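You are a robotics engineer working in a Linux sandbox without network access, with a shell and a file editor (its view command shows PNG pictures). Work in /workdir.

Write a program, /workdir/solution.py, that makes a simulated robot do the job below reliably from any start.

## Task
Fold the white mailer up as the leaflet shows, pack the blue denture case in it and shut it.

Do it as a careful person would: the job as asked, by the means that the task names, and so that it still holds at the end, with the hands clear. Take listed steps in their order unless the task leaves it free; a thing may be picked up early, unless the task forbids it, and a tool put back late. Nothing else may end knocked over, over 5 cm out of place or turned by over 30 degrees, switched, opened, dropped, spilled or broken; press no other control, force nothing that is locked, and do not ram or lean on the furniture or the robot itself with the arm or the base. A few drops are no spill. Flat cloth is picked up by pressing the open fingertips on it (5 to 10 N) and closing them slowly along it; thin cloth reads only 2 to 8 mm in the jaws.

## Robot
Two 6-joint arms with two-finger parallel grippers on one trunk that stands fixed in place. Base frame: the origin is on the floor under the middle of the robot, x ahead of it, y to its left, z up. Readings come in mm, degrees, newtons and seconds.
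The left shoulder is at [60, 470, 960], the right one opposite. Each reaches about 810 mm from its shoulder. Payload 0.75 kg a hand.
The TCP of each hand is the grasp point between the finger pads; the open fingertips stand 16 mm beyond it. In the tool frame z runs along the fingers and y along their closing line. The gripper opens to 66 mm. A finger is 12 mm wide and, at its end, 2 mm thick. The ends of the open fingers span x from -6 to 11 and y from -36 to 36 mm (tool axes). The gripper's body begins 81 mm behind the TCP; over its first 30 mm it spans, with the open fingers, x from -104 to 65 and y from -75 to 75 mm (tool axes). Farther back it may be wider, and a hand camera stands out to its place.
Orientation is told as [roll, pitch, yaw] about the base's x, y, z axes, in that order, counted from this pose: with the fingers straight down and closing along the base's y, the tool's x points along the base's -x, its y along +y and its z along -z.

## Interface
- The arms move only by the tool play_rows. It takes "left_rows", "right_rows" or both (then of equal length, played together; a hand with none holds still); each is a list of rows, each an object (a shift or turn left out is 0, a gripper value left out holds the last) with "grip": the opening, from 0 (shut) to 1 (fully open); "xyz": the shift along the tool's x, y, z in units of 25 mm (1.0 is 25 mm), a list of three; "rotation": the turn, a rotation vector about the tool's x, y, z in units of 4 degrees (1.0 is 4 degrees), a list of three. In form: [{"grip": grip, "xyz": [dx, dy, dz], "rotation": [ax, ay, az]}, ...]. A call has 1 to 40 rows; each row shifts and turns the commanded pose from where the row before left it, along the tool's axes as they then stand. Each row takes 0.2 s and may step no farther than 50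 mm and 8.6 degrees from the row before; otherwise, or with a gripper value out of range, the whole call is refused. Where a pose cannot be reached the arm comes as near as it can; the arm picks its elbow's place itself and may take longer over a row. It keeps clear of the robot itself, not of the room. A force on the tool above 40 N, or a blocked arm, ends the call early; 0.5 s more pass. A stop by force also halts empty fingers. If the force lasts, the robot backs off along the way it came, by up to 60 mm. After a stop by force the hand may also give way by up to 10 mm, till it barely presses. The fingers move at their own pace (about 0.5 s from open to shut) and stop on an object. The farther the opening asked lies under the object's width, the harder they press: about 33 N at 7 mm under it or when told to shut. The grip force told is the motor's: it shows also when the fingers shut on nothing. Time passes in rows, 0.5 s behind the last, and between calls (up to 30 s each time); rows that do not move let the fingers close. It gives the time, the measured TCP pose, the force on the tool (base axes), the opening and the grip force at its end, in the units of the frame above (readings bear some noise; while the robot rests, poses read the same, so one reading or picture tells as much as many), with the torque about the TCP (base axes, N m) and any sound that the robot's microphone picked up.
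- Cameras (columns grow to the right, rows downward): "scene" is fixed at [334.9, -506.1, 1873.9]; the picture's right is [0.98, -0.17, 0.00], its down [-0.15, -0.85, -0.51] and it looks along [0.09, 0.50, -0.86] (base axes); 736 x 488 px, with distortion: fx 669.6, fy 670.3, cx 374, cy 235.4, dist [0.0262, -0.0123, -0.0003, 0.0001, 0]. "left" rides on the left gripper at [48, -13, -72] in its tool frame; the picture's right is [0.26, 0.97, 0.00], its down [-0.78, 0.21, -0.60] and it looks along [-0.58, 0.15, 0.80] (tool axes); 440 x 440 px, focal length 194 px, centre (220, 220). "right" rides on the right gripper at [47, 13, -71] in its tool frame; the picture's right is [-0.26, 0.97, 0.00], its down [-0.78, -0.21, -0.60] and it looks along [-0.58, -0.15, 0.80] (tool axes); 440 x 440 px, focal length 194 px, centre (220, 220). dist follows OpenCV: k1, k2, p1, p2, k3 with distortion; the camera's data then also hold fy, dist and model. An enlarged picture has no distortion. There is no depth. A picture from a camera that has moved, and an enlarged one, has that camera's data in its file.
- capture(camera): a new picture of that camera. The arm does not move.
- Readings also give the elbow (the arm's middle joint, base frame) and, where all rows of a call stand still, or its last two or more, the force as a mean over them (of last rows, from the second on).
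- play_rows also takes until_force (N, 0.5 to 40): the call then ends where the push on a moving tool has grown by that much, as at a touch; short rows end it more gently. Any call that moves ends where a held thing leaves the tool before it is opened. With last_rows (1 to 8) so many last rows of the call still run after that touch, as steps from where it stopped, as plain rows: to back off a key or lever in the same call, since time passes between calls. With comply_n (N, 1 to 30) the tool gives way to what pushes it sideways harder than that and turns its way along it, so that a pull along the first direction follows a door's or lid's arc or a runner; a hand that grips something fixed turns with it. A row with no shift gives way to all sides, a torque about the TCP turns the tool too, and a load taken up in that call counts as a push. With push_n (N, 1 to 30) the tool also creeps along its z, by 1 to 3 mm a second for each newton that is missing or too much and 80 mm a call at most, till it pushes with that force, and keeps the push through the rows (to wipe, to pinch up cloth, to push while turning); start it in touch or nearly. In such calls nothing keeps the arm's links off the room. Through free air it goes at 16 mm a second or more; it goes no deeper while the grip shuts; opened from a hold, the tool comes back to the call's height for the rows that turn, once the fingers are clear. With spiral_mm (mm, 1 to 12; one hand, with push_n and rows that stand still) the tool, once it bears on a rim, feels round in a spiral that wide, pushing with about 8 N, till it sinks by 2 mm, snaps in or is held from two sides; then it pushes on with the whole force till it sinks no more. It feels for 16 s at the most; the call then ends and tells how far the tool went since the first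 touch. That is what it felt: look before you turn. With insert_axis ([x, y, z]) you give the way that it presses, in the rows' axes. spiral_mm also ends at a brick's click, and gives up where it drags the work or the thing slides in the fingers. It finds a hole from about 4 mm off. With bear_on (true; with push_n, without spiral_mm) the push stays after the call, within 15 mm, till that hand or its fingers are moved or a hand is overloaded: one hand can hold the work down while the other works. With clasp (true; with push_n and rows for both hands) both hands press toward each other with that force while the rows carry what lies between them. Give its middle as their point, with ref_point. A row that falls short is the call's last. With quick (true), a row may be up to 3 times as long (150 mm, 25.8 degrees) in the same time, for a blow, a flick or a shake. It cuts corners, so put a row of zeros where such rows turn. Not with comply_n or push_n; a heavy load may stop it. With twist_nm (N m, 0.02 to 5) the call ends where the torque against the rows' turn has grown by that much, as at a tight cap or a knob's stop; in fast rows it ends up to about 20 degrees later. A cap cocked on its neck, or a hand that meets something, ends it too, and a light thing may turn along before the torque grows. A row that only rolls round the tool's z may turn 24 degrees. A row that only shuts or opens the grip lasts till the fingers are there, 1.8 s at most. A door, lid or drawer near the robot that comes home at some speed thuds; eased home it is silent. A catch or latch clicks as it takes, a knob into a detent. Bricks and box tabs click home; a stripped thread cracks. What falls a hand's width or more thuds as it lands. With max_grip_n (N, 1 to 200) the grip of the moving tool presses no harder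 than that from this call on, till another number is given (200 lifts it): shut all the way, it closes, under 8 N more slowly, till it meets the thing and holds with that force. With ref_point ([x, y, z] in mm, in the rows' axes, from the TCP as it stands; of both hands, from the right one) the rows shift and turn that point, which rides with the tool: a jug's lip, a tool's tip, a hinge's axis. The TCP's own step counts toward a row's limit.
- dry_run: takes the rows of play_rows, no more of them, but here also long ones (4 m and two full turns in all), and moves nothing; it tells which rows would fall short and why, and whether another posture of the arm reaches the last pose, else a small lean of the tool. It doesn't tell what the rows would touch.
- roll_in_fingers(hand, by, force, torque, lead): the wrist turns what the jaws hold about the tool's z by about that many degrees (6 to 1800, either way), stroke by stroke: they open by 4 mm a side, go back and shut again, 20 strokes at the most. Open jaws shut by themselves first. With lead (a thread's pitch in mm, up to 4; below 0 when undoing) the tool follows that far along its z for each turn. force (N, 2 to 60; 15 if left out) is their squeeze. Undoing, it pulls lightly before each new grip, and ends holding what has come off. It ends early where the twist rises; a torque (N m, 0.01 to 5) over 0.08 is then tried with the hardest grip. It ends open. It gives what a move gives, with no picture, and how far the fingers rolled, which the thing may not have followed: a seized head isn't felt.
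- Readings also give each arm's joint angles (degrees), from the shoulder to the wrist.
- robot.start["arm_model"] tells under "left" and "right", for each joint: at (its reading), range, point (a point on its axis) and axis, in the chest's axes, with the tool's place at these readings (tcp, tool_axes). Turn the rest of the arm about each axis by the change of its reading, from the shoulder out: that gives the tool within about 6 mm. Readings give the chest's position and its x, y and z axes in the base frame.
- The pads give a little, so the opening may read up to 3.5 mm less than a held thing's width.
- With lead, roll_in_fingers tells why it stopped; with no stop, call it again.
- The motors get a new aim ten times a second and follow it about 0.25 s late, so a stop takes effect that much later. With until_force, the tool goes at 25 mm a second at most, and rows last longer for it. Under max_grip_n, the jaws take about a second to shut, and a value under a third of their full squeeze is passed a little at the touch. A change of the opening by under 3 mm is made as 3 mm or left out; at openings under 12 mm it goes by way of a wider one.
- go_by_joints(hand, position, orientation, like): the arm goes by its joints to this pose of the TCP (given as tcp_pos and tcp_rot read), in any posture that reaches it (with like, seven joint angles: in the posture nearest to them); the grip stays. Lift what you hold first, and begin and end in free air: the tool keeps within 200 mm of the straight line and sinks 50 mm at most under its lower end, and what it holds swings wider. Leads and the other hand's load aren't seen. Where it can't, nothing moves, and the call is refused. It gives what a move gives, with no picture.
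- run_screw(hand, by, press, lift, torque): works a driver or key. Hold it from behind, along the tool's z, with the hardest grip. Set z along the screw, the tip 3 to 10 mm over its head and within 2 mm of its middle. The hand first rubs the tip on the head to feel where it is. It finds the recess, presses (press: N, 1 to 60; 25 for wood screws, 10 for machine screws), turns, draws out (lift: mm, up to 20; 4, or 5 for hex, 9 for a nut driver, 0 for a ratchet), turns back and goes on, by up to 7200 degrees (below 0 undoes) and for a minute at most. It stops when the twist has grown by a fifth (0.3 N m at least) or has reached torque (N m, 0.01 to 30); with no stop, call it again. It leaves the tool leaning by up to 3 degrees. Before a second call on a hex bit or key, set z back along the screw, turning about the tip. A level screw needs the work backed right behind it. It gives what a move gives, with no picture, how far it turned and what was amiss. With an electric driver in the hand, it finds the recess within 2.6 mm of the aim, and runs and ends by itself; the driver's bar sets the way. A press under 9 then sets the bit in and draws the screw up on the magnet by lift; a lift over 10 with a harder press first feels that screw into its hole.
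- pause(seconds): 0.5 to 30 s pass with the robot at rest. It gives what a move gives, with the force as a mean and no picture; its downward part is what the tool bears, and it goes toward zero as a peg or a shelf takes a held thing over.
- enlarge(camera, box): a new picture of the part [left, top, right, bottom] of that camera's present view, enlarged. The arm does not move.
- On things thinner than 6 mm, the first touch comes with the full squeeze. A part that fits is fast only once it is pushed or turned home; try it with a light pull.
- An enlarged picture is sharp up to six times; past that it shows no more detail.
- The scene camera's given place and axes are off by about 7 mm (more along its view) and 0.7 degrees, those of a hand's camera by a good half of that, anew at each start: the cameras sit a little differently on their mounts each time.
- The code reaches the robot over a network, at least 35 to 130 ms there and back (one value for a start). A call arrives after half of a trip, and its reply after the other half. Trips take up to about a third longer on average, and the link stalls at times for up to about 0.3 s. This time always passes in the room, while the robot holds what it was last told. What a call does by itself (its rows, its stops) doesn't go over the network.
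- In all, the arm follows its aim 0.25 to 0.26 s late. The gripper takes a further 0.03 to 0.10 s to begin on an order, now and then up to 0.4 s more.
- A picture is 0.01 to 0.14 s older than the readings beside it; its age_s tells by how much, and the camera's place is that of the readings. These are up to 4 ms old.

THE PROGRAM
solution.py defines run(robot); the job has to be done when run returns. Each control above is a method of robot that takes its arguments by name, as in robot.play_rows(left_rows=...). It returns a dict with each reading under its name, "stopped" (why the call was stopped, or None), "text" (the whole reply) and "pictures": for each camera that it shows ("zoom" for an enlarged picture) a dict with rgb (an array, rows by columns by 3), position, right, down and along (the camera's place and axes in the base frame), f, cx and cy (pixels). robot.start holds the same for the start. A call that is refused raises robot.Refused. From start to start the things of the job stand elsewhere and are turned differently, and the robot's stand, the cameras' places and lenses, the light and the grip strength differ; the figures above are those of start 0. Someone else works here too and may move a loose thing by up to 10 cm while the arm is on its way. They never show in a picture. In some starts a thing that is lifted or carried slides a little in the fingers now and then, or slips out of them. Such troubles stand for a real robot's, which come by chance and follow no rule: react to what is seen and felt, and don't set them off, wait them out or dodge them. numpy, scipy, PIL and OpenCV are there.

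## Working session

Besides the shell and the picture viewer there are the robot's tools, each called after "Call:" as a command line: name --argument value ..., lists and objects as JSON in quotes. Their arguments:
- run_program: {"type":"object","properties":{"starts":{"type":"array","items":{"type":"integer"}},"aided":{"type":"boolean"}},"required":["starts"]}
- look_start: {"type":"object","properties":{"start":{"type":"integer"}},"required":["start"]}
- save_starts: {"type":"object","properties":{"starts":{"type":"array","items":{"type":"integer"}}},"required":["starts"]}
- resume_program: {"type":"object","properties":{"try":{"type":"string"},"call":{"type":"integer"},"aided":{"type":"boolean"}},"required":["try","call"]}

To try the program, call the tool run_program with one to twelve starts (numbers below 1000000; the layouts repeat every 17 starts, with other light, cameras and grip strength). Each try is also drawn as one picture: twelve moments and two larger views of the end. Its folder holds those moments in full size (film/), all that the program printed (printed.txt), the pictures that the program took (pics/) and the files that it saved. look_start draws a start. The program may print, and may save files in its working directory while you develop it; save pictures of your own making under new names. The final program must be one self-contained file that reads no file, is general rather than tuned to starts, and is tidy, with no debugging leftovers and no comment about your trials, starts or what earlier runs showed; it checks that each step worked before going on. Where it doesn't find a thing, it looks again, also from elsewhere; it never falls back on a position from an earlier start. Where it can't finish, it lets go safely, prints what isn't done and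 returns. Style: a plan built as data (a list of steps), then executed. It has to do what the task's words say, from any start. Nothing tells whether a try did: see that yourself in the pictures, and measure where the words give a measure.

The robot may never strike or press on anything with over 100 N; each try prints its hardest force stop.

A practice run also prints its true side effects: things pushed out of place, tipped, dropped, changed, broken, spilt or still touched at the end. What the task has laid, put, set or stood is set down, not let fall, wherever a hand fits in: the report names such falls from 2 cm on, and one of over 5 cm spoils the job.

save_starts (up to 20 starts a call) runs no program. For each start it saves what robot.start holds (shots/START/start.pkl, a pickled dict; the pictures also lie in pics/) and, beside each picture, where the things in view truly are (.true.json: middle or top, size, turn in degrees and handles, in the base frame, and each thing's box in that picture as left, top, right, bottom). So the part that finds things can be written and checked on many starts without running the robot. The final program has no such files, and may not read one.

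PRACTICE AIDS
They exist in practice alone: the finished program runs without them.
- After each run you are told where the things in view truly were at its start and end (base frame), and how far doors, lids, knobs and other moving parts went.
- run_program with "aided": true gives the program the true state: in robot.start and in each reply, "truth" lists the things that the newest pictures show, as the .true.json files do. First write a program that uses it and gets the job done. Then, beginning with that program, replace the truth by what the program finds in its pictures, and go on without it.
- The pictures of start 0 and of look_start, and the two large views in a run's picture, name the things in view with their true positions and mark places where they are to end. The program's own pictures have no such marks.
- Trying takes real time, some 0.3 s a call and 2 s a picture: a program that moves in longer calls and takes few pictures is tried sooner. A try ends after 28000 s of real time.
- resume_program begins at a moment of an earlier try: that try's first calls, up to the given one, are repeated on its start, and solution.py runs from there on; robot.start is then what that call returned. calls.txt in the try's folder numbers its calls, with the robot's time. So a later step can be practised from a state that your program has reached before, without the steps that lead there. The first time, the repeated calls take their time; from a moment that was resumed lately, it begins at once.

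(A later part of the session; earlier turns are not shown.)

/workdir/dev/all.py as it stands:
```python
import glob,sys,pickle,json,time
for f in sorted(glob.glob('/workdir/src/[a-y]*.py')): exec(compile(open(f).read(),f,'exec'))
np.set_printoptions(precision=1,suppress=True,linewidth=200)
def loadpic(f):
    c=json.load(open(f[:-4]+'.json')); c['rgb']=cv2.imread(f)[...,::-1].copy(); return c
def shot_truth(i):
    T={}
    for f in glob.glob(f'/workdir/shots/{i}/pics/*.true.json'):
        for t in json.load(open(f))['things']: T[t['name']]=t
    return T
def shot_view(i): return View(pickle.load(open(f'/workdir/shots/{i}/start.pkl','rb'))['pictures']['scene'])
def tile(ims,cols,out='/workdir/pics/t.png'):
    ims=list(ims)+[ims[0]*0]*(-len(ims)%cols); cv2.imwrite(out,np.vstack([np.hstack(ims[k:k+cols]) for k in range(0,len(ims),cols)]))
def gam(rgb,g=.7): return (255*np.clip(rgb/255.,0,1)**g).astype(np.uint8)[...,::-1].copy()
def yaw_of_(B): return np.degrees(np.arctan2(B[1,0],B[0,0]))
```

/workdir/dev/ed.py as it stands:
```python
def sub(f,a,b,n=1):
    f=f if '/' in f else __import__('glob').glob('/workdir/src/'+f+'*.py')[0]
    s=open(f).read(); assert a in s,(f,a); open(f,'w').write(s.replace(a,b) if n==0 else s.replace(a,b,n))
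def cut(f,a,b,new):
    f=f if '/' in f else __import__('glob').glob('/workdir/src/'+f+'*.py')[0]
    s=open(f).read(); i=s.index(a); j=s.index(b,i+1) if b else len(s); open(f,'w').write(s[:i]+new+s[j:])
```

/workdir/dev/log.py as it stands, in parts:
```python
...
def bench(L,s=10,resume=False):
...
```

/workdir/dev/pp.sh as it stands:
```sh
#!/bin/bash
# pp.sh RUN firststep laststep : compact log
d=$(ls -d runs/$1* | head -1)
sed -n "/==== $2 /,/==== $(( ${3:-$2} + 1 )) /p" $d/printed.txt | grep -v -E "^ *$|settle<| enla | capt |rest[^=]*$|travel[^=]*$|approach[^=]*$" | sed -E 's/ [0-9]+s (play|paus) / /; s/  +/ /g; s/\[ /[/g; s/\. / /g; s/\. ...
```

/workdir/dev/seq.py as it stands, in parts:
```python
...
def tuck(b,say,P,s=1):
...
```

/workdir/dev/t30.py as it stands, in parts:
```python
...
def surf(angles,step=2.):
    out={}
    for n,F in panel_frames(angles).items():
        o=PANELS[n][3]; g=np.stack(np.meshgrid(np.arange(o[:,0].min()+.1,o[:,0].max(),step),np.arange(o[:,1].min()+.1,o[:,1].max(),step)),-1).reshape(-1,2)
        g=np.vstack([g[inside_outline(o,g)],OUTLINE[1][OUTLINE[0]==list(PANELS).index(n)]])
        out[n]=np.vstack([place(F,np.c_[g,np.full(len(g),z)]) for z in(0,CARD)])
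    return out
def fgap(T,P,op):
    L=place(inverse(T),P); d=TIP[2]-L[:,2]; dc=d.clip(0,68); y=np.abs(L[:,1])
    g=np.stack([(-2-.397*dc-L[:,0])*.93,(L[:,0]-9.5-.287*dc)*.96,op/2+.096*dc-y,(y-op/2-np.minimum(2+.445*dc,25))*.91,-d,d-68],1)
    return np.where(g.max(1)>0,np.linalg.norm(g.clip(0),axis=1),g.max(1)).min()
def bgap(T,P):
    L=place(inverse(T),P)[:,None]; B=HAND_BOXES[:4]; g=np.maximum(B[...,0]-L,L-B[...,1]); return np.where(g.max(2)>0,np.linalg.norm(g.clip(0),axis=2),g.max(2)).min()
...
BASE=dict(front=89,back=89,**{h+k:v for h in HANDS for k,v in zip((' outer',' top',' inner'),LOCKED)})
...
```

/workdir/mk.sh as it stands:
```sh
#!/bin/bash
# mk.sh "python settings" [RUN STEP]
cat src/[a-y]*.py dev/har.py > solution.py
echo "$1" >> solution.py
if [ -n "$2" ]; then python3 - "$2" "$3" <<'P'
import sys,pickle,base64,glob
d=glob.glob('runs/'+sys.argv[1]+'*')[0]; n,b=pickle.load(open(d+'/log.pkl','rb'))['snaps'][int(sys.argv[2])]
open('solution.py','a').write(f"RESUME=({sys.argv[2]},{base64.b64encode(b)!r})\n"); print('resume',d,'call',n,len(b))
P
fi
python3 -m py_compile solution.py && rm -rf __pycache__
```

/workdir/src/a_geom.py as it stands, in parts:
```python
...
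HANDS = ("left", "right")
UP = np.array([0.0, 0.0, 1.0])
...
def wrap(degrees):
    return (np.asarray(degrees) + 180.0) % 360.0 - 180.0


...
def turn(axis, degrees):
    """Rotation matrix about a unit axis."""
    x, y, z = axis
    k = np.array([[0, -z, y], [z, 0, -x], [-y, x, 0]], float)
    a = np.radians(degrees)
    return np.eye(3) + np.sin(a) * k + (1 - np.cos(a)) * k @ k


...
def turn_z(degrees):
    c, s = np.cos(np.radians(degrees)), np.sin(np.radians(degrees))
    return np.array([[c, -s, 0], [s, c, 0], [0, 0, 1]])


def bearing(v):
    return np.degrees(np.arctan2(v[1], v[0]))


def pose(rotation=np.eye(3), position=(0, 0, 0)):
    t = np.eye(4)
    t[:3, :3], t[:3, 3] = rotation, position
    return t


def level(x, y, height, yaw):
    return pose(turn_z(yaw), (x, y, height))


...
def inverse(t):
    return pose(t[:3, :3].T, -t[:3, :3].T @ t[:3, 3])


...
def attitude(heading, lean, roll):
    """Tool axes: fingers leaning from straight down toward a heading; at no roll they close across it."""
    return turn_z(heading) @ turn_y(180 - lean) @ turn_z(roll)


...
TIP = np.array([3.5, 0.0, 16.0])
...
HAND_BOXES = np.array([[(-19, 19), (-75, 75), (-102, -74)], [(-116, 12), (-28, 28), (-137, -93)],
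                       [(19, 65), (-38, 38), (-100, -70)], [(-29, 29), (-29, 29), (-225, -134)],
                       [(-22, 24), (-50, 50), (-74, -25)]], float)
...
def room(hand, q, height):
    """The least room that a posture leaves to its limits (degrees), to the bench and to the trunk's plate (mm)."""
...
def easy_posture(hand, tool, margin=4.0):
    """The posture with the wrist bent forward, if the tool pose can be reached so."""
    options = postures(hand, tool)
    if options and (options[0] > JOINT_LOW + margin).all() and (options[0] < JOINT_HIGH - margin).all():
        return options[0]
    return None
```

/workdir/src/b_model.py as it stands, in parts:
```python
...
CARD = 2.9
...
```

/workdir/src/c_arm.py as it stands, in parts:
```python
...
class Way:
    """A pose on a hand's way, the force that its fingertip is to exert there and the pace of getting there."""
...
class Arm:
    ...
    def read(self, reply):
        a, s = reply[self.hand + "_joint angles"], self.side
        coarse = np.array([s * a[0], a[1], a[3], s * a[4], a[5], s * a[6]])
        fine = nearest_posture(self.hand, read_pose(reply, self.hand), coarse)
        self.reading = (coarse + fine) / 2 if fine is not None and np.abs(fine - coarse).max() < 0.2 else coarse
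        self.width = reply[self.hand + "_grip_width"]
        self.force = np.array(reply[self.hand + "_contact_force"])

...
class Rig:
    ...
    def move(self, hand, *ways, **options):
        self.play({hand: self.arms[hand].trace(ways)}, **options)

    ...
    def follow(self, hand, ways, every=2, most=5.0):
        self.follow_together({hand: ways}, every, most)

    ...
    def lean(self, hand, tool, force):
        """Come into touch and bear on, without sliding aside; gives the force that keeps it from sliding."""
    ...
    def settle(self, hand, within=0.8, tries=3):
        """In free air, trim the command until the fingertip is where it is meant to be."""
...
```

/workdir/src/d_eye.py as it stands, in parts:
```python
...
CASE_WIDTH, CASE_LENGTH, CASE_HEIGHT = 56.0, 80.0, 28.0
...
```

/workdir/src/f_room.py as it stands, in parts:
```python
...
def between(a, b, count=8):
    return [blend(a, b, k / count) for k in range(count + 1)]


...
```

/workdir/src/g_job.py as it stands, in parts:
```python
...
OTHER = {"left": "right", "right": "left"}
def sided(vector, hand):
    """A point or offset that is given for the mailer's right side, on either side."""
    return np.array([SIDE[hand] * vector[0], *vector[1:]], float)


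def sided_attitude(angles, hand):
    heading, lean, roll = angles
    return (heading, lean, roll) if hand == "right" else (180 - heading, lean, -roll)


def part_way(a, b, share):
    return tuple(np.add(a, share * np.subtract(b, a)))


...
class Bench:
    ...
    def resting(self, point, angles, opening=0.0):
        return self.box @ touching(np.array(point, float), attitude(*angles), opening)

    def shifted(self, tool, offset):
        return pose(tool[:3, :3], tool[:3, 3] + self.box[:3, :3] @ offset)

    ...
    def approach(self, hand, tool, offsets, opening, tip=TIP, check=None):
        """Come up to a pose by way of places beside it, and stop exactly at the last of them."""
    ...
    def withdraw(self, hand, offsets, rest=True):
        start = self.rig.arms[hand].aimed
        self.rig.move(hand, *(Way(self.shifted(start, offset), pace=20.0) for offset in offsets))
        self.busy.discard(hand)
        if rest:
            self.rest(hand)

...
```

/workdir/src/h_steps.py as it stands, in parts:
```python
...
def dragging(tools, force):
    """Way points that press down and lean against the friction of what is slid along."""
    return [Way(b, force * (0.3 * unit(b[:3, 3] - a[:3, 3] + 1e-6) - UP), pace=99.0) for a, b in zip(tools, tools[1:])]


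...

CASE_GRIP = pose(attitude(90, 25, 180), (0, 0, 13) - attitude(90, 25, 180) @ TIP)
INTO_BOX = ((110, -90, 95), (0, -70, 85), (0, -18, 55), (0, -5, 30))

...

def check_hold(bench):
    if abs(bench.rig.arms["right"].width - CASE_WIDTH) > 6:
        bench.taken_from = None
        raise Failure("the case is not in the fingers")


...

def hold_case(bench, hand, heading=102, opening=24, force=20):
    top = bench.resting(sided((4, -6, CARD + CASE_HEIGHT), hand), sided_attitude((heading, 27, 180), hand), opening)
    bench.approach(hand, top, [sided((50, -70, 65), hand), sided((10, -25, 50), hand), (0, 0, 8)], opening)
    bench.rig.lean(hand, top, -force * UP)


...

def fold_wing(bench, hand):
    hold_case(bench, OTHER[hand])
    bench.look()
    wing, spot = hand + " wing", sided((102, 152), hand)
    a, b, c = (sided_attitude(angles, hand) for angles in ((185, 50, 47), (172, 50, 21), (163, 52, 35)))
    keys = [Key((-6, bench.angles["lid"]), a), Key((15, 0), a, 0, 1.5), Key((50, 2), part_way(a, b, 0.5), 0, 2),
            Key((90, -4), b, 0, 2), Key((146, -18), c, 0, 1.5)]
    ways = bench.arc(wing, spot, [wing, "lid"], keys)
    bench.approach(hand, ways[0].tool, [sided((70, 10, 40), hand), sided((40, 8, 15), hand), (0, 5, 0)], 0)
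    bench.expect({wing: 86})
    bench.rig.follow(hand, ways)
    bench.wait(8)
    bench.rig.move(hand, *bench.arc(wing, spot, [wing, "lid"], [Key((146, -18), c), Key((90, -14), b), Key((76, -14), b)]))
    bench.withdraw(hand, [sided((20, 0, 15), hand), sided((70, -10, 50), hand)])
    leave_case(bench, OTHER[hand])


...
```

```bash
cd /workdir && cat > dev/t31.py <<'E'
__name__='x'; exec(open('/workdir/dev/t30.py').read())
HAND_BOXES[0,2,1]=-80
def tool(th,al,y,up,zt,lean,x=0):
    G=pose(attitude(90,lean,180),(0,0,zt)-attitude(90,lean,180)@TIP)
    return pose(turn((1,0,0),al)@turn_z(th),(x,y,CARD+up))@G
for lid in(-9,-16):
  S=surf({**BASE,'lid':lid,'tuck':64}); P=np.vstack([v for k,v in S.items() if k!='floor' and 'ear' not in k])
  for zt,lean in((15,12),(18,12),(18,18)):
    print('lid',lid,'zt',zt,'lean',lean)
    for th,rise,op in((0,0,66),(30,0,56),(50,0,56),(70,0,56),(90,0,56),(90,0,63),(90,7,63),(90,14,63),(90,18,0),(45,20,0)):
        res=[]
        for al in(0,4,8,12,16,20):
            for y in range(-6,16,2):
                if rise==0 and al>12 or y>10 and op: continue
                T=tool(th,al,y,26*np.sin(np.radians(al))+rise,zt,lean); g=(fgap(T,P,op),bgap(T,P)); res.append((min(min(g),5)-.02*al-.01*abs(y-4),g,al,y))
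        r=max(res); print('   ',th,rise,op,np.array(r[1]),r[2:])
E
OMP_NUM_THREADS=1 python3 dev/t31.py
```

```text
lid -9 zt 15 lean 12
    0 0 66 [15.2 15.1] (0, 4)
    30 0 56 [4.  4.8] (4, 10)
    50 0 56 [1.7 4.2] (4, 10)
    70 0 56 [-1.8 -2.1] (4, 6)
    90 0 56 [-1.4  1.8] (12, 10)
    90 0 63 [-2.  -3.4] (8, 8)
    90 7 63 [-0.2  0.1] (12, 10)
    90 14 63 [-0.8 -0.8] (8, 0)
    90 18 0 [22.   5.7] (20, 0)
    45 20 0 [20.6  6.1] (12, 4)
lid -9 zt 18 lean 12
    0 0 66 [16.5 15.6] (0, 4)
    30 0 56 [6.  5.6] (4, 10)
    50 0 56 [2.9 4.9] (4, 10)
    70 0 56 [-0.7 -0.4] (4, 4)
    90 0 56 [-0.1  3. ] (12, 10)
    90 0 63 [-2.3 -1.5] (8, 6)
    90 7 63 [-0.1 -0.3] (8, 4)
    90 14 63 [ 0.1 -1.3] (4, -4)
    90 18 0 [23.3  5.7] (20, 0)
    45 20 0 [22.6  5.6] (12, 4)
lid -9 zt 18 lean 18
    0 0 66 [14.9 25.6] (0, 4)
    30 0 56 [5.1 6.2] (0, 10)
    50 0 56 [3.8 5.2] (0, 8)
    70 0 56 [-2.3 -1.2] (4, 8)
    90 0 56 [-1.7  1.3] (12, 10)
    90 0 63 [-3.6 -2.7] (8, 6)
    90 7 63 [-0.3 -0.4] (12, 10)
    90 14 63 [-0.9 -0.8] (4, -4)
    90 18 0 [22.   5.7] (20, 0)
    45 20 0 [21.   5.6] (8, 4)
lid -16 zt 15 lean 12
    0 0 66 [15.2 22.1] (0, 4)
    30 0 56 [5.2 7.4] (0, 6)
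    50 0 56 [2.3 6.8] (0, 6)
    70 0 56 [-0.2  0.9] (4, 10)
    90 0 56 [2.6 1.2] (8, 10)
    90 0 63 [-0.5  1.2] (8, 10)
    90 7 63 [1.8 5.1] (8, 8)
    90 14 63 [3.9 2.6] (4, 2)
    90 18 0 [27.4  5. ] (4, -6)
    45 20 0 [29.6  5.1] (0, 4)
lid -16 zt 18 lean 12
    0 0 66 [16.5 23. ] (0, 4)
    30 0 56 [ 5.6 10.2] (0, 4)
    50 0 56 [3.5 7.7] (0, 6)
    70 0 56 [1.3 1.6] (4, 10)
    90 0 56 [3.8 2.5] (8, 10)
    90 0 63 [0.6 2.5] (8, 10)
    90 7 63 [3.2 3.9] (8, 8)
    90 14 63 [2.3 3.4] (12, 6)
    90 18 0 [26.2  5.5] (8, -6)
    45 20 0 [28.4  5.7] (0, 0)
lid -16 zt 18 lean 18
    0 0 66 [14.9 34. ] (0, 4)
    30 0 56 [ 5.1 14.2] (0, 10)
    50 0 56 [ 4.6 11.3] (0, 10)
    70 0 56 [-0.2 -0.2] (0, 6)
    90 0 56 [2.2 0.7] (8, 10)
    90 0 63 [-0.8  0.7] (8, 10)
    90 7 63 [1.7 4.4] (8, 8)
    90 14 63 [2.6 2.7] (8, 4)
    90 18 0 [26.7  5.2] (8, -4)
    45 20 0 [27.1  7.1] (0, 4)
```

```bash
cd /workdir && cat > dev/t32.py <<'E'
exec(open('/workdir/dev/all.py').read())
G=pose(attitude(90,12,180),(0,0,17)-attitude(90,12,180)@TIP)
def cit(a,rise=0):
    t=10*np.sin(np.radians(a))**4
    return pose(turn((1,0,0),t)@turn_z(a),(0,4+.4*t,CARD+26*np.sin(np.radians(t))+rise))
for B in(level(385,55,740,-80),level(399,54,740,-78),level(410,80,740,-80)):
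  for h in HANDS:
    print(h,*[(lambda q:None if q is None else q.round().astype(int))(easy_posture(h,B@cit(a)@G)) for a in(-90,-45,0,45,90)])
E
OMP_NUM_THREADS=1 python3 dev/t32.py
```

```text
left [ -53   39   90    5   37 -155] [-54  40  87   9  41 155] [-56  45  77  14  54 106] [-57  51  65  14  68  62] [-57  55  57  14  76  17]
right None None [  61   64   38  -10   70 -126] None [ 57  56  56   1  53 136]
left [ -52   40   87    6   38 -156] [-53  42  84   9  43 154] [-55  47  74  13  56 106] [-56  54  60  14  71  62] [-56  57  52  14  78  17]
right None None None None [ 56  57  52   2  55 132]
left [ -48   38   91    3   36 -150] [-50  40  88   8  40 160] [-52  44  79  14  52 110] [-54  50  67  15  66  65] [-54  53  60  15  73  20]
right None None None None None
```

```bash
cd /workdir && python3 - <<'E'
exec(open('dev/ed.py').read())
cut('h_','def hold_case(','def fold_wing(','''def on_case(bench, hand, spot):
    """Two fingertips come down over a spot of the packed case's top; gives the pose in which they touch it."""
    top = bench.resting((*spot, CARD + CASE_HEIGHT), sided_attitude((102, 27, 180), hand), 24)
    bench.approach(hand, top, [sided((50, -70, 65), hand), sided((10, -25, 50), hand), (0, 0, 8)], 24)
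    return top


def leave_case(bench, hand):
    bench.withdraw(hand, [(0, 0, 0), (0, 0, 10), sided((10, -25, 45), hand), sided((50, -70, 60), hand)])


def centre_case(bench, case):
    top = on_case(bench, "left", case[:2, 3] - (0, 4))
    bench.rig.lean("left", top, -8 * UP)
    way = between(top, bench.shifted(top, (*(CASE_MIDDLE - case[:2, 3]), 0)), 6)
    bench.rig.follow("left", dragging(way, 8))
    leave_case(bench, "left")


def turning_grip(bench, angle, rise=0.0, spot=CASE_MIDDLE, tilt=None):
    """The left hand's pose round the case when that is turned so far from lying across the box.
    The farther it is turned, the more the hand has to tilt away from the lid."""
    tilt = 10 * np.sin(np.radians(angle)) ** 4 if tilt is None else tilt
    case = pose(turn((1, 0, 0), tilt) @ turn_z(angle), (*spot, CARD + 26 * np.sin(np.radians(tilt)) + rise))
    return bench.box @ case @ grip_on_case(12, 17)


def turn_case(bench):
    """The case goes in across the box, for want of room. Here it is turned to lie along it, clear of the tuck."""
    rig, case = bench.rig, inverse(bench.box) @ bench.case
    angle = wrap(2 * bearing(case[:, 0])) / 2
    if abs(case[0, 3]) > 16 or abs(angle) > 78:
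        return centre_case(bench, case)
    first, last = (max(angle, -33), 90) if angle > -53 else (min(angle, -73), -90)
    spot, end = case[:2, 3], CASE_MIDDLE + (0, 3)
    over = turning_grip(bench, first, 22, spot - (0, 5), 18)
    bench.approach("left", over, [(-20, -70, 60), (0, -20, 20), (0, 0, 0)], 66)
    take = turning_grip(bench, first, 0, spot)
    rig.move("left", Way(turning_grip(bench, first, 14, spot), pace=8.0))
    rig.settle("left")
    rig.move("left", Way(take, pace=8.0))
    rig.move("left", Way(take, opening=0), *[Way(take)] * 5, max_grip_n=15)
    check_hold(bench, "left")
    rig.follow("left", [Way(turning_grip(bench, first + share * (last - first), 2, part_way(spot, end, share)))
                        for share in np.linspace(0, 1, 13)], 4, 1)
    down = turning_grip(bench, last, -0.5, end)
    rig.move("left", Way(down), Way(down))
    rig.move("left", Way(down, opening=64), Way(down), Way(down), max_grip_n=200)
    rig.move("left", *(Way(turning_grip(bench, last, rise, end - (0, back), tilt), pace=6.0)
                       for rise, back, tilt in ((7, 0, 11), (14, 4, 12), (20, 8, 18))))
    bench.withdraw("left", [(0, -20, 15), (-20, -70, 55)])


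''')
sub('h_','''CASE_GRIP = pose(attitude(90, 25, 180), (0, 0, 13) - attitude(90, 25, 180) @ TIP)
''','''def grip_on_case(lean, height):
    """The tool's pose in the case's frame, with the fingers on its long sides and their tips at a height."""
    axes = attitude(90, lean, 180)
    return pose(axes, height * UP - axes @ TIP)


CASE_GRIP = grip_on_case(25, 13)
CASE_MIDDLE = np.array([0.0, 3.5])
''')
sub('h_','''def check_hold(bench):
    if abs(bench.rig.arms["right"].width - CASE_WIDTH) > 6:''','''def check_hold(bench, hand="right"):
    if abs(bench.rig.arms[hand].width - CASE_WIDTH) > 6:''')
sub('h_','''    hold_case(bench, OTHER[hand])
''','''    bench.rig.lean(OTHER[hand], on_case(bench, OTHER[hand], sided((4, -6), OTHER[hand])), -20 * UP)
''')
E
./mk.sh "USE_TRUTH=False" 056 16
```

```text
resume runs/056_start0 call 534 276668
```

Call:
resume_program --try "056_start0" --call 534 --aided true

```text
start 0: the program ran to its end; ended at 1144 s after 131 calls; force stops 0; side effects: none; picture: runs/057_start0/film.png
truly, at the start (base frame, mm): white mailer middle [382.0, 44.0, 741.0], turned -44.0 degrees; blue denture case middle [635.0, -128.0, 754.0], turned -31.0 degrees; white mailer inside top [384.0, 47.0, 743.0], turned -44.0 degrees; white mailer left outer wall middle [306.0, 117.0, 741.0], turned to -0.0 degrees (shut 90.0, open 0.0); white mailer left front ear middle [259.0, 57.0, 741.0], turned to -0.0 degrees (shut 90.0, open 0.0); white mailer left wall top middle [285.0, 138.0, 741.0], turned to -0.0 degrees (shut 90.0, open 0.0); white mailer left inner wall middle [264.0, 158.0, 741.0], turned to -0.0 degrees (shut 90.0, open 0.0); white mailer left back ear middle [365.0, 166.0, 741.0], turned to 0.0 degrees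 (shut 90.0, open 0.0); white mailer front wall middle [327.0, -12.0, 741.0], turned to 0.0 degrees (shut 90.0, open 0.0); white mailer back wall middle [436.0, 100.0, 741.0], turned to -0.0 degrees (shut 90.0, open 0.0); white mailer left lid wing middle [428.0, 215.0, 741.0], turned to 0.0 degrees (shut 90.0, open 0.0); white mailer right front ear middle [398.0, -79.0, 741.0], turned to -0.0 degrees (shut 90.0, open 0.0); white mailer right outer wall middle [457.0, -30.0, 741.0], turned to -0.0 degrees (shut 90.0, open 0.0); white mailer lid middle [489.0, 154.0, 741.0], turned to -0.0 degrees (shut 90.0, open 0.0); white mailer right back ear middle [505.0, 31.0, 741.0], turned to 0.0 degrees (shut 90.0, open 0.0); white mailer right wall top middle [478.0, -50.0, 741.0], turned to -0.0 degrees (shut 90.0, open 0.0)
truly, at the end (base frame, mm): white mailer middle [329.0, 38.0, 741.0], turned -99.0 degrees; blue denture case middle [363.0, 35.0, 771.0], turned 83.0 degrees; white mailer inside top [333.0, 38.0, 743.0], turned -99.0 degrees; white mailer left lid wing middle [383.0, 116.0, 845.0], turned to 19.1 degrees (shut 90.0, open 0.0); white mailer tuck flap middle [354.0, 35.0, 906.0], turned to 55.1 degrees (shut 90.0, open 0.0); white mailer left wall top middle [340.0, 113.0, 794.0], turned to 93.9 degrees (shut 90.0, open 0.0); white mailer left outer wall middle [341.0, 116.0, 768.0], turned to 89.5 degrees (shut 90.0, open 0.0); white mailer left front ear middle [311.0, 117.0, 767.0], turned to 89.4 degrees (shut 90.0, open 0.0); white mailer left inner wall middle [340.0, 109.0, 768.0], turned to 85.3 degrees (shut 90.0, open 0.0); white mailer left back ear middle [369.0, 108.0, 766.0], turned to 89.4 degrees (shut 90.0, open 0.0); white mailer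 lid middle [377.0, 31.0, 844.0], turned to 3.1 degrees (shut 90.0, open 0.0); leaflet middle [673.0, 336.0, 873.0], turned -55.0 degrees; white mailer front wall middle [278.0, 46.0, 768.0], turned to 89.4 degrees (shut 90.0, open 0.0); white mailer back wall middle [380.0, 31.0, 768.0], turned to 90.4 degrees (shut 90.0, open 0.0)
truly, parts that move: white mailer left outer wall turns from 90 (shut) to 0 (open) degrees: -0 at the start, -0 to 90.6 on the way, 89.5 at the end; white mailer left front ear turns from 90 (shut) to 0 (open) degrees: -0 at the start, -0 to 93.2 on the way, 89.4 at the end; white mailer left wall top turns from 90 (shut) to 0 (open) degrees: -0 at the start, -0 to 95.1 on the way, 93.9 at the end; white mailer left inner wall turns from 90 (shut) to 0 (open) degrees: -0 at the start, -0 to 111.6 on the way, 85.3 at the end; white mailer left back ear turns from 90 (shut) to 0 (open) degrees: 0 at the start, 0 to 90.9 on the way, 89.4 at the end; white mailer front wall turns from 90 (shut) to 0 (open) degrees: 0 at the start, 0 to 92.2 on the way, 89.4 at the end; white mailer back wall turns from 90 (shut) to 0 (open) degrees: -0 at the start, -0 to 92.5 on the way, 90.4 at the end; white mailer left lid wing turns from 90 (shut) to 0 (open) degrees: 0 at the start, 0 to 42.2 on the way, 19.1 at the end
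                                                                                                                                                                                                                                                                                                                                                                                                                                                                                                                                                                                                                                                                                                                                                                                                                                                                                                                                                                                                                                                                                                                                                                                                                                                                                                                                                                                                                                                                                                                                                                                                                                                                                                                                                                                                                                                                                                                                                                                                                                                                                                                                                                                                                                                                                                                                                                        
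16@534 17@564 18@603x3 FAILED fold the right wing: an arm was stopped on its way | calls 665 t 1144 cpu 16 | 649:left hand out of reach, approached as far as the a 660:left hand out of reach, approached as far as the a
```

```bash
cd /workdir && dev/pp.sh 057 16 18 | head -90
```

```text
==== 16 turn the case along the box at call 534
 track err [0.7 -0.4] 0.6 {} q0.46 0.5
[538] locate_case<is_packed 
 track err [0.6 -0.4] 0.6 {} q0.45 0.5
[547] turn_case l:e[-0.9 1 1.4] F[-4 -2 2] w66 
[550] turn_case l:e[0.2 1.3 1.1] F[0 -1 2] w66 
[551] turn_case l:e[-0.4 1.2 0.1] F[-3 -2 3] w55 C=(399,59,757,-77,0)
[552] follow<turn_case l:e[-0.3 1.5 -0.8] F[-6 -2 1] w55 C=(400,57,758,-54,0)
[553] follow<turn_case l:e[1 0.3 -0.1] F[-5 -2 -1] w55 C=(399,53,760,-25,4)
[554] follow<turn_case l:e[0.7 0.1 0.2] F[-6 -2 1] w55 M=(397,43,741,-75,0) C=(400,51,763,5,10)
[555] follow<turn_case l:e[1.2 -0.2 -0.7] F[-5 -2 0] w55 M=(399,38,741,-73,0) C=(400,50,763,12,10)
[556] follow<turn_case l:e[1.3 -0.3 -0.5] F[-6 -3 0] w55 
[557] turn_case l:e[1.5 -0.1 0.7] F[-6 -3 2] w55 M=(400,37,741,-72,0) C=(400,50,762,12,10)
[558] turn_case l:e[1.9 1.2 0.8] F[-3 -2 3] w64 li=85 front=89 lid=-9 M=(399,37,741,-72,0) C=(401,50,757,12,0)
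[559] turn_case l:e[1.2 0.7 -1.2] F[7 3 -2] w64 lid=-8 M=(397,37,741,-72,0) C=(399,49,757,12,0)
[560] withdraw<turn_case l:e[0.5 1.1 -1.3] F[5 1 -1] w64 tuck=61 M=(387,36,741,-73,0) C=(392,49,757,12,0)
 track err [0.3 -0.9] 0.7 {} q0.44 0.5
==== 17 fold the left wing at call 564
 track err [0.4 -0.9] 0.6 {} q0.44 0.5
[572] lean<fold_wing r:e[-0.9 -0.9 0.2] F[-1 2 10] w24 lt=94 rt=94 ri=85 C=(391,49,757,11,0)
[573] lean<fold_wing r:e[0.2 -1.4 0.2] F[-0 5 14] w24 C=(394,49,757,9,1)
[574] lean<fold_wing r:e[0.5 -1.2 0.6] F[-0 5 22] w24 C=(393,48,758,9,1)
 track err [0.7 -1.3] 0.7 {} q0.39 0.5
[576] travel<approach r:e[0.6 -1.5 0.6] F[0 4 21] w24 C=(393,48,758,8,1)
[581] follow<fold_wing r:e[0.9 -1.6 0.1] F[0 4 21] w24 l:e[0.1 -1.2 0.2] F[2 3 -2] 
[582] follow<fold_wing r:e[1.4 -2 0.1] F[0 6 24] w24 l:e[0.3 -1.8 0.1] F[1 3 -2] back=90 lw=7 lid=-5 M=(385,34,741,-71,0) C=(393,47,757,8,0)
[583] follow<fold_wing r:e[0.7 -1.7 -0.1] F[-2 5 24] w24 l:e[0.3 -2.5 -0.1] F[3 4 -3] back=91 lw=14 lid=-1 M=(384,33,741,-71,0) C=(393,48,757,8,0)
[584] follow<fold_wing r:e[0.3 -1.4 0.2] F[-2 6 23] w24 l:e[0.4 -0 0.5] F[1 4 -3] lw=24 M=(383,32,741,-71,0) C=(393,48,757,9,0)
[585] follow<fold_wing r:e[-0.1 -1.6 0.2] F[-2 7 24] w24 l:e[0.2 1.9 0.2] F[0 5 -1] lw=30 lid=0 rbe=90 M=(381,31,741,-70,0) C=(392,49,757,9,0)
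[586] follow<fold_wing r:e[-0.1 -1.7 0.2] F[-3 7 22] w24 l:e[-1.1 2.5 -1.1] F[-1 4 0] lw=36 M=(381,30,741,-70,0)
[587] follow<fold_wing r:e[-0.1 -1.7 0.2] F[-3 7 23] w24 l:e[-2.5 3.9 -1.5] F[-3 3 -2] lw=42 lid=1
[588] follow<fold_wing r:e[0.2 -1.9 -0.1] F[-1 7 23] w24 l:e[-2.7 4.5 0.7] F[-6 1 1] lw=41 lid=8 M=(380,29,741,-70,0) C=(391,48,757,10,0)
[589] follow<fold_wing r:e[0.2 -2 -0 ] F[-1 5 23] w24 l:e[-1.2 5.9 1.4] F[-6 1 0] back=92 lw=29 lid=14
[590] follow<fold_wing r:e[0.2 -1.9 0.5] F[-2 5 23] w24 l:e[-3.3 2.7 -0.8] F[-9 -0 4] lw=33 M=(379,28,741,-70,0) C=(391,48,757,11,0)
[591] follow<fold_wing r:e[0.4 -2 0.4] F[-1 5 24] w24 l:e[-1.6 1 -1.7] F[-8 1 1] lw=36 M=(379,26,741,-70,0) C=(390,48,757,12,0)
[592] follow<fold_wing r:e[0.5 -2.2 0.1] F[-3 6 22] w24 l:e[-0.6 0.7 0.1] F[-5 0 2] lw=30 M=(379,25,741,-70,0) C=(389,48,757,12,0)
[593] follow<fold_wing r:e[0.4 -2.2 0.1] F[-2 5 22] w24 l:e[1.6 -0.2 0.6] F[-4 -0 3] lw=29 lid=15 M=(378,25,741,-70,0) C=(389,48,757,13,0)
[594] wait<fold_wing lw=26 M=(378,24,741,-69,0) C=(388,48,757,14,0)
[595] fold_wing r:e[-0.7 -2.4 0.5] F[-2 6 22] w24 l:e[0.1 1.3 0.2] F[3 3 -2] back=91 lw=19 lid=4 M=(377,24,741,-69,0) C=(388,49,757,14,0)
[596] withdraw<fold_wing r:e[-0.8 -2.4 0.5] F[-2 6 21] w24 l:e[1.5 0 0.7] F[3 2 -2] rbe=89
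[598] withdraw<leave_case r:e[-0.2 -1.3 0.1] F[-3 4 -2] w24 lid=2 tuck=57 M=(377,23,741,-70,0) C=(388,48,757,14,0)
 track err [-0.2 -2.2] -0.3 {'lw': 66} q0.27 3.7
==== 18 fold the right wing at call 603
 track err [-0.1 -0.6] 0.5 {'lw': 66} q0.41 0.5
[610] lean<fold_wing l:e[0.2 -6 -3.2] F[-1 1 7] w24 
[611] lean<fold_wing l:e[-0.2 -8 -3.7] F[0 1 16] w24 back=90 C=(387,48,759,14,5)
[612] lean<fold_wing l:e[-0.2 -13.6 -5.1] F[-2 1 24] w23 front=86 C=(383,47,765,15,19)
[613] lean<fold_wing l:e[-0.3 -12.9 -5 ] F[-3 -1 22] w23 front=87 C=(384,47,765,15,18)
[614] lean<fold_wing l:e[0.8 -10.9 -4.4] F[-3 -3 22] w24 front=88 C=(386,47,764,15,15)
 track err [0.1 -0.8] 0.8 {'lw': 66} q0.37 2.0
[618] travel<approach l:e[1.6 -10.7 -4.7] F[-3 -3 22] w24 C=(387,46,764,16,17)
[619] approach<fold_wing r:e[-2.5 0.4 2.8] F[0 -4 2] l:e[1.9 -10.8 -4.7] F[-2 -3 21] w23 C=(387,46,765,16,18)
[623] follow<fold_wing r:e[0.1 0.6 -0.1] F[-3 9 -2] l:e[2.2 -10.3 -4.8] F[-2 -2 20] w23 C=(387,46,765,16,19)
[624] follow<fold_wing r:e[0.7 -2.7 -0.2] F[-0 9 -2] l:e[2.2 -10.3 -4.8] F[-2 -2 20] w23 lid=6 rw=8 C=(387,46,765,17,19)
[625] follow<fold_wing r:e[-0.2 0.2 1 ] F[0 9 -2] l:e[2.2 -10.3 -5 ] F[-2 -2 21] w23 lid=10 rw=14
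[626] follow<fold_wing r:e[-1 0.1 1 ] F[2 7 0] l:e[2.5 -10.3 -5 ] F[-2 -3 21] w23 rw=31
[627] follow<fold_wing r:e[-1.6 -0 0.2] F[1 6 0] l:e[2.5 -10.3 -5 ] F[-1 -2 20] w23 back=91 rw=45
[628] follow<fold_wing r:e[1.3 2.4 1.9] F[3 8 -3] l:e[2.5 -10.3 -5 ] F[-1 -2 20] w23 lid=9 rw=50 C=(387,46,765,17,20)
[629] follow<fold_wing r:e[5.9 5.2 0.4] F[3 7 1] l:e[2.5 -10.3 -5 ] F[-0 -2 20] w23 lid=10
[630] follow<fold_wing r:e[9.5 6.4 0.6] F[4 8 -2] l:e[2.6 -10.3 -5 ] F[-2 -3 20] w23 lid=12 rw=51 C=(387,46,765,18,20)
[631] follow<fold_wing r:e[11.4 6.8 -0.2] F[8 1 3] l:e[2.6 -10.3 -5.1] F[-1 -1 20] w23 lid=16 rw=52 C=(387,46,766,18,20)
[632] follow<fold_wing r:e[-25.9 -19.7 -2 ] F[2 -4 1] l:e[-11.6 -9 -28.1] F[0 -0 3] w24 front=89 lid=7 rw=26 M=(342,55,741,-86,0) C=(371,57,771,103,90)
[633] follow<fold_wing r:e[-4.3 -4 -1.9] F[2 -5 1] l:e[-11.6 -9 -28.1] F[1 -1 4] w24 lid=6
[634] follow<fold_wing r:e[-1.8 -0.9 -0.9] F[1 -4 1] l:e[-11.6 -9 -28.1] F[0 -1 5] w24 
[635] follow<fold_wing r:e[-1.1 0.6 -0.7] F[2 -4 0] l:e[-11.6 -9 -28.1] F[1 1 6] w24 
[636] wait<fold_wing 
[637] fold_wing r:e[-0.9 -1.7 -0.1] F[1 -5 1] l:e[-11.6 -9 -28.2] F[0 -1 5] w24 
[638] withdraw<fold_wing r:e[0 0 2.4] F[-1 6 -1] l:e[-11.4 -9.1 -28.2] F[0 0 6] w24 
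[640] withdraw<leave_case l:e[2.6 -1 0.4] F[4 -1 -2] w24 lid=3 tuck=55 M=(329,38,741,-99,0) C=(363,35,771,83,90)
[641] rest<withdraw back=90
 track err [-0.2 0.3] 1.1 {'lw': 66, 'rw': 3} q0.45 3.2
 track err [0 -0.2] 0.7 {'lw': 66} q0.45 0.5
fold the right wing: an arm was stopped on its way
[650] attempt<let_go l:e[3.6 3.2 3.5] F[0 0 -1] w46 
[651] withdraw<attempt l:e[2.7 2.2 6.5] F[1 -0 -2] w46 
 track err [-0.2 -0.2] 0.7 {'lw': 66} q0.45 0.6
 track err [-0 -0.3] 0.7 {'lw': 66} q0.45 0.5
fold the right wing: an arm was stopped on its way
[661] attempt<let_go l:e[0.3 -0 -0.5] F[1 1 2] w46 
[662] withdraw<attempt l:e[-0.8 0.4 -2.2] F[-1 0 -2] w46 
 track err [0 -0.3] 0.8 {'lw': 66} q0.46 0.5
```

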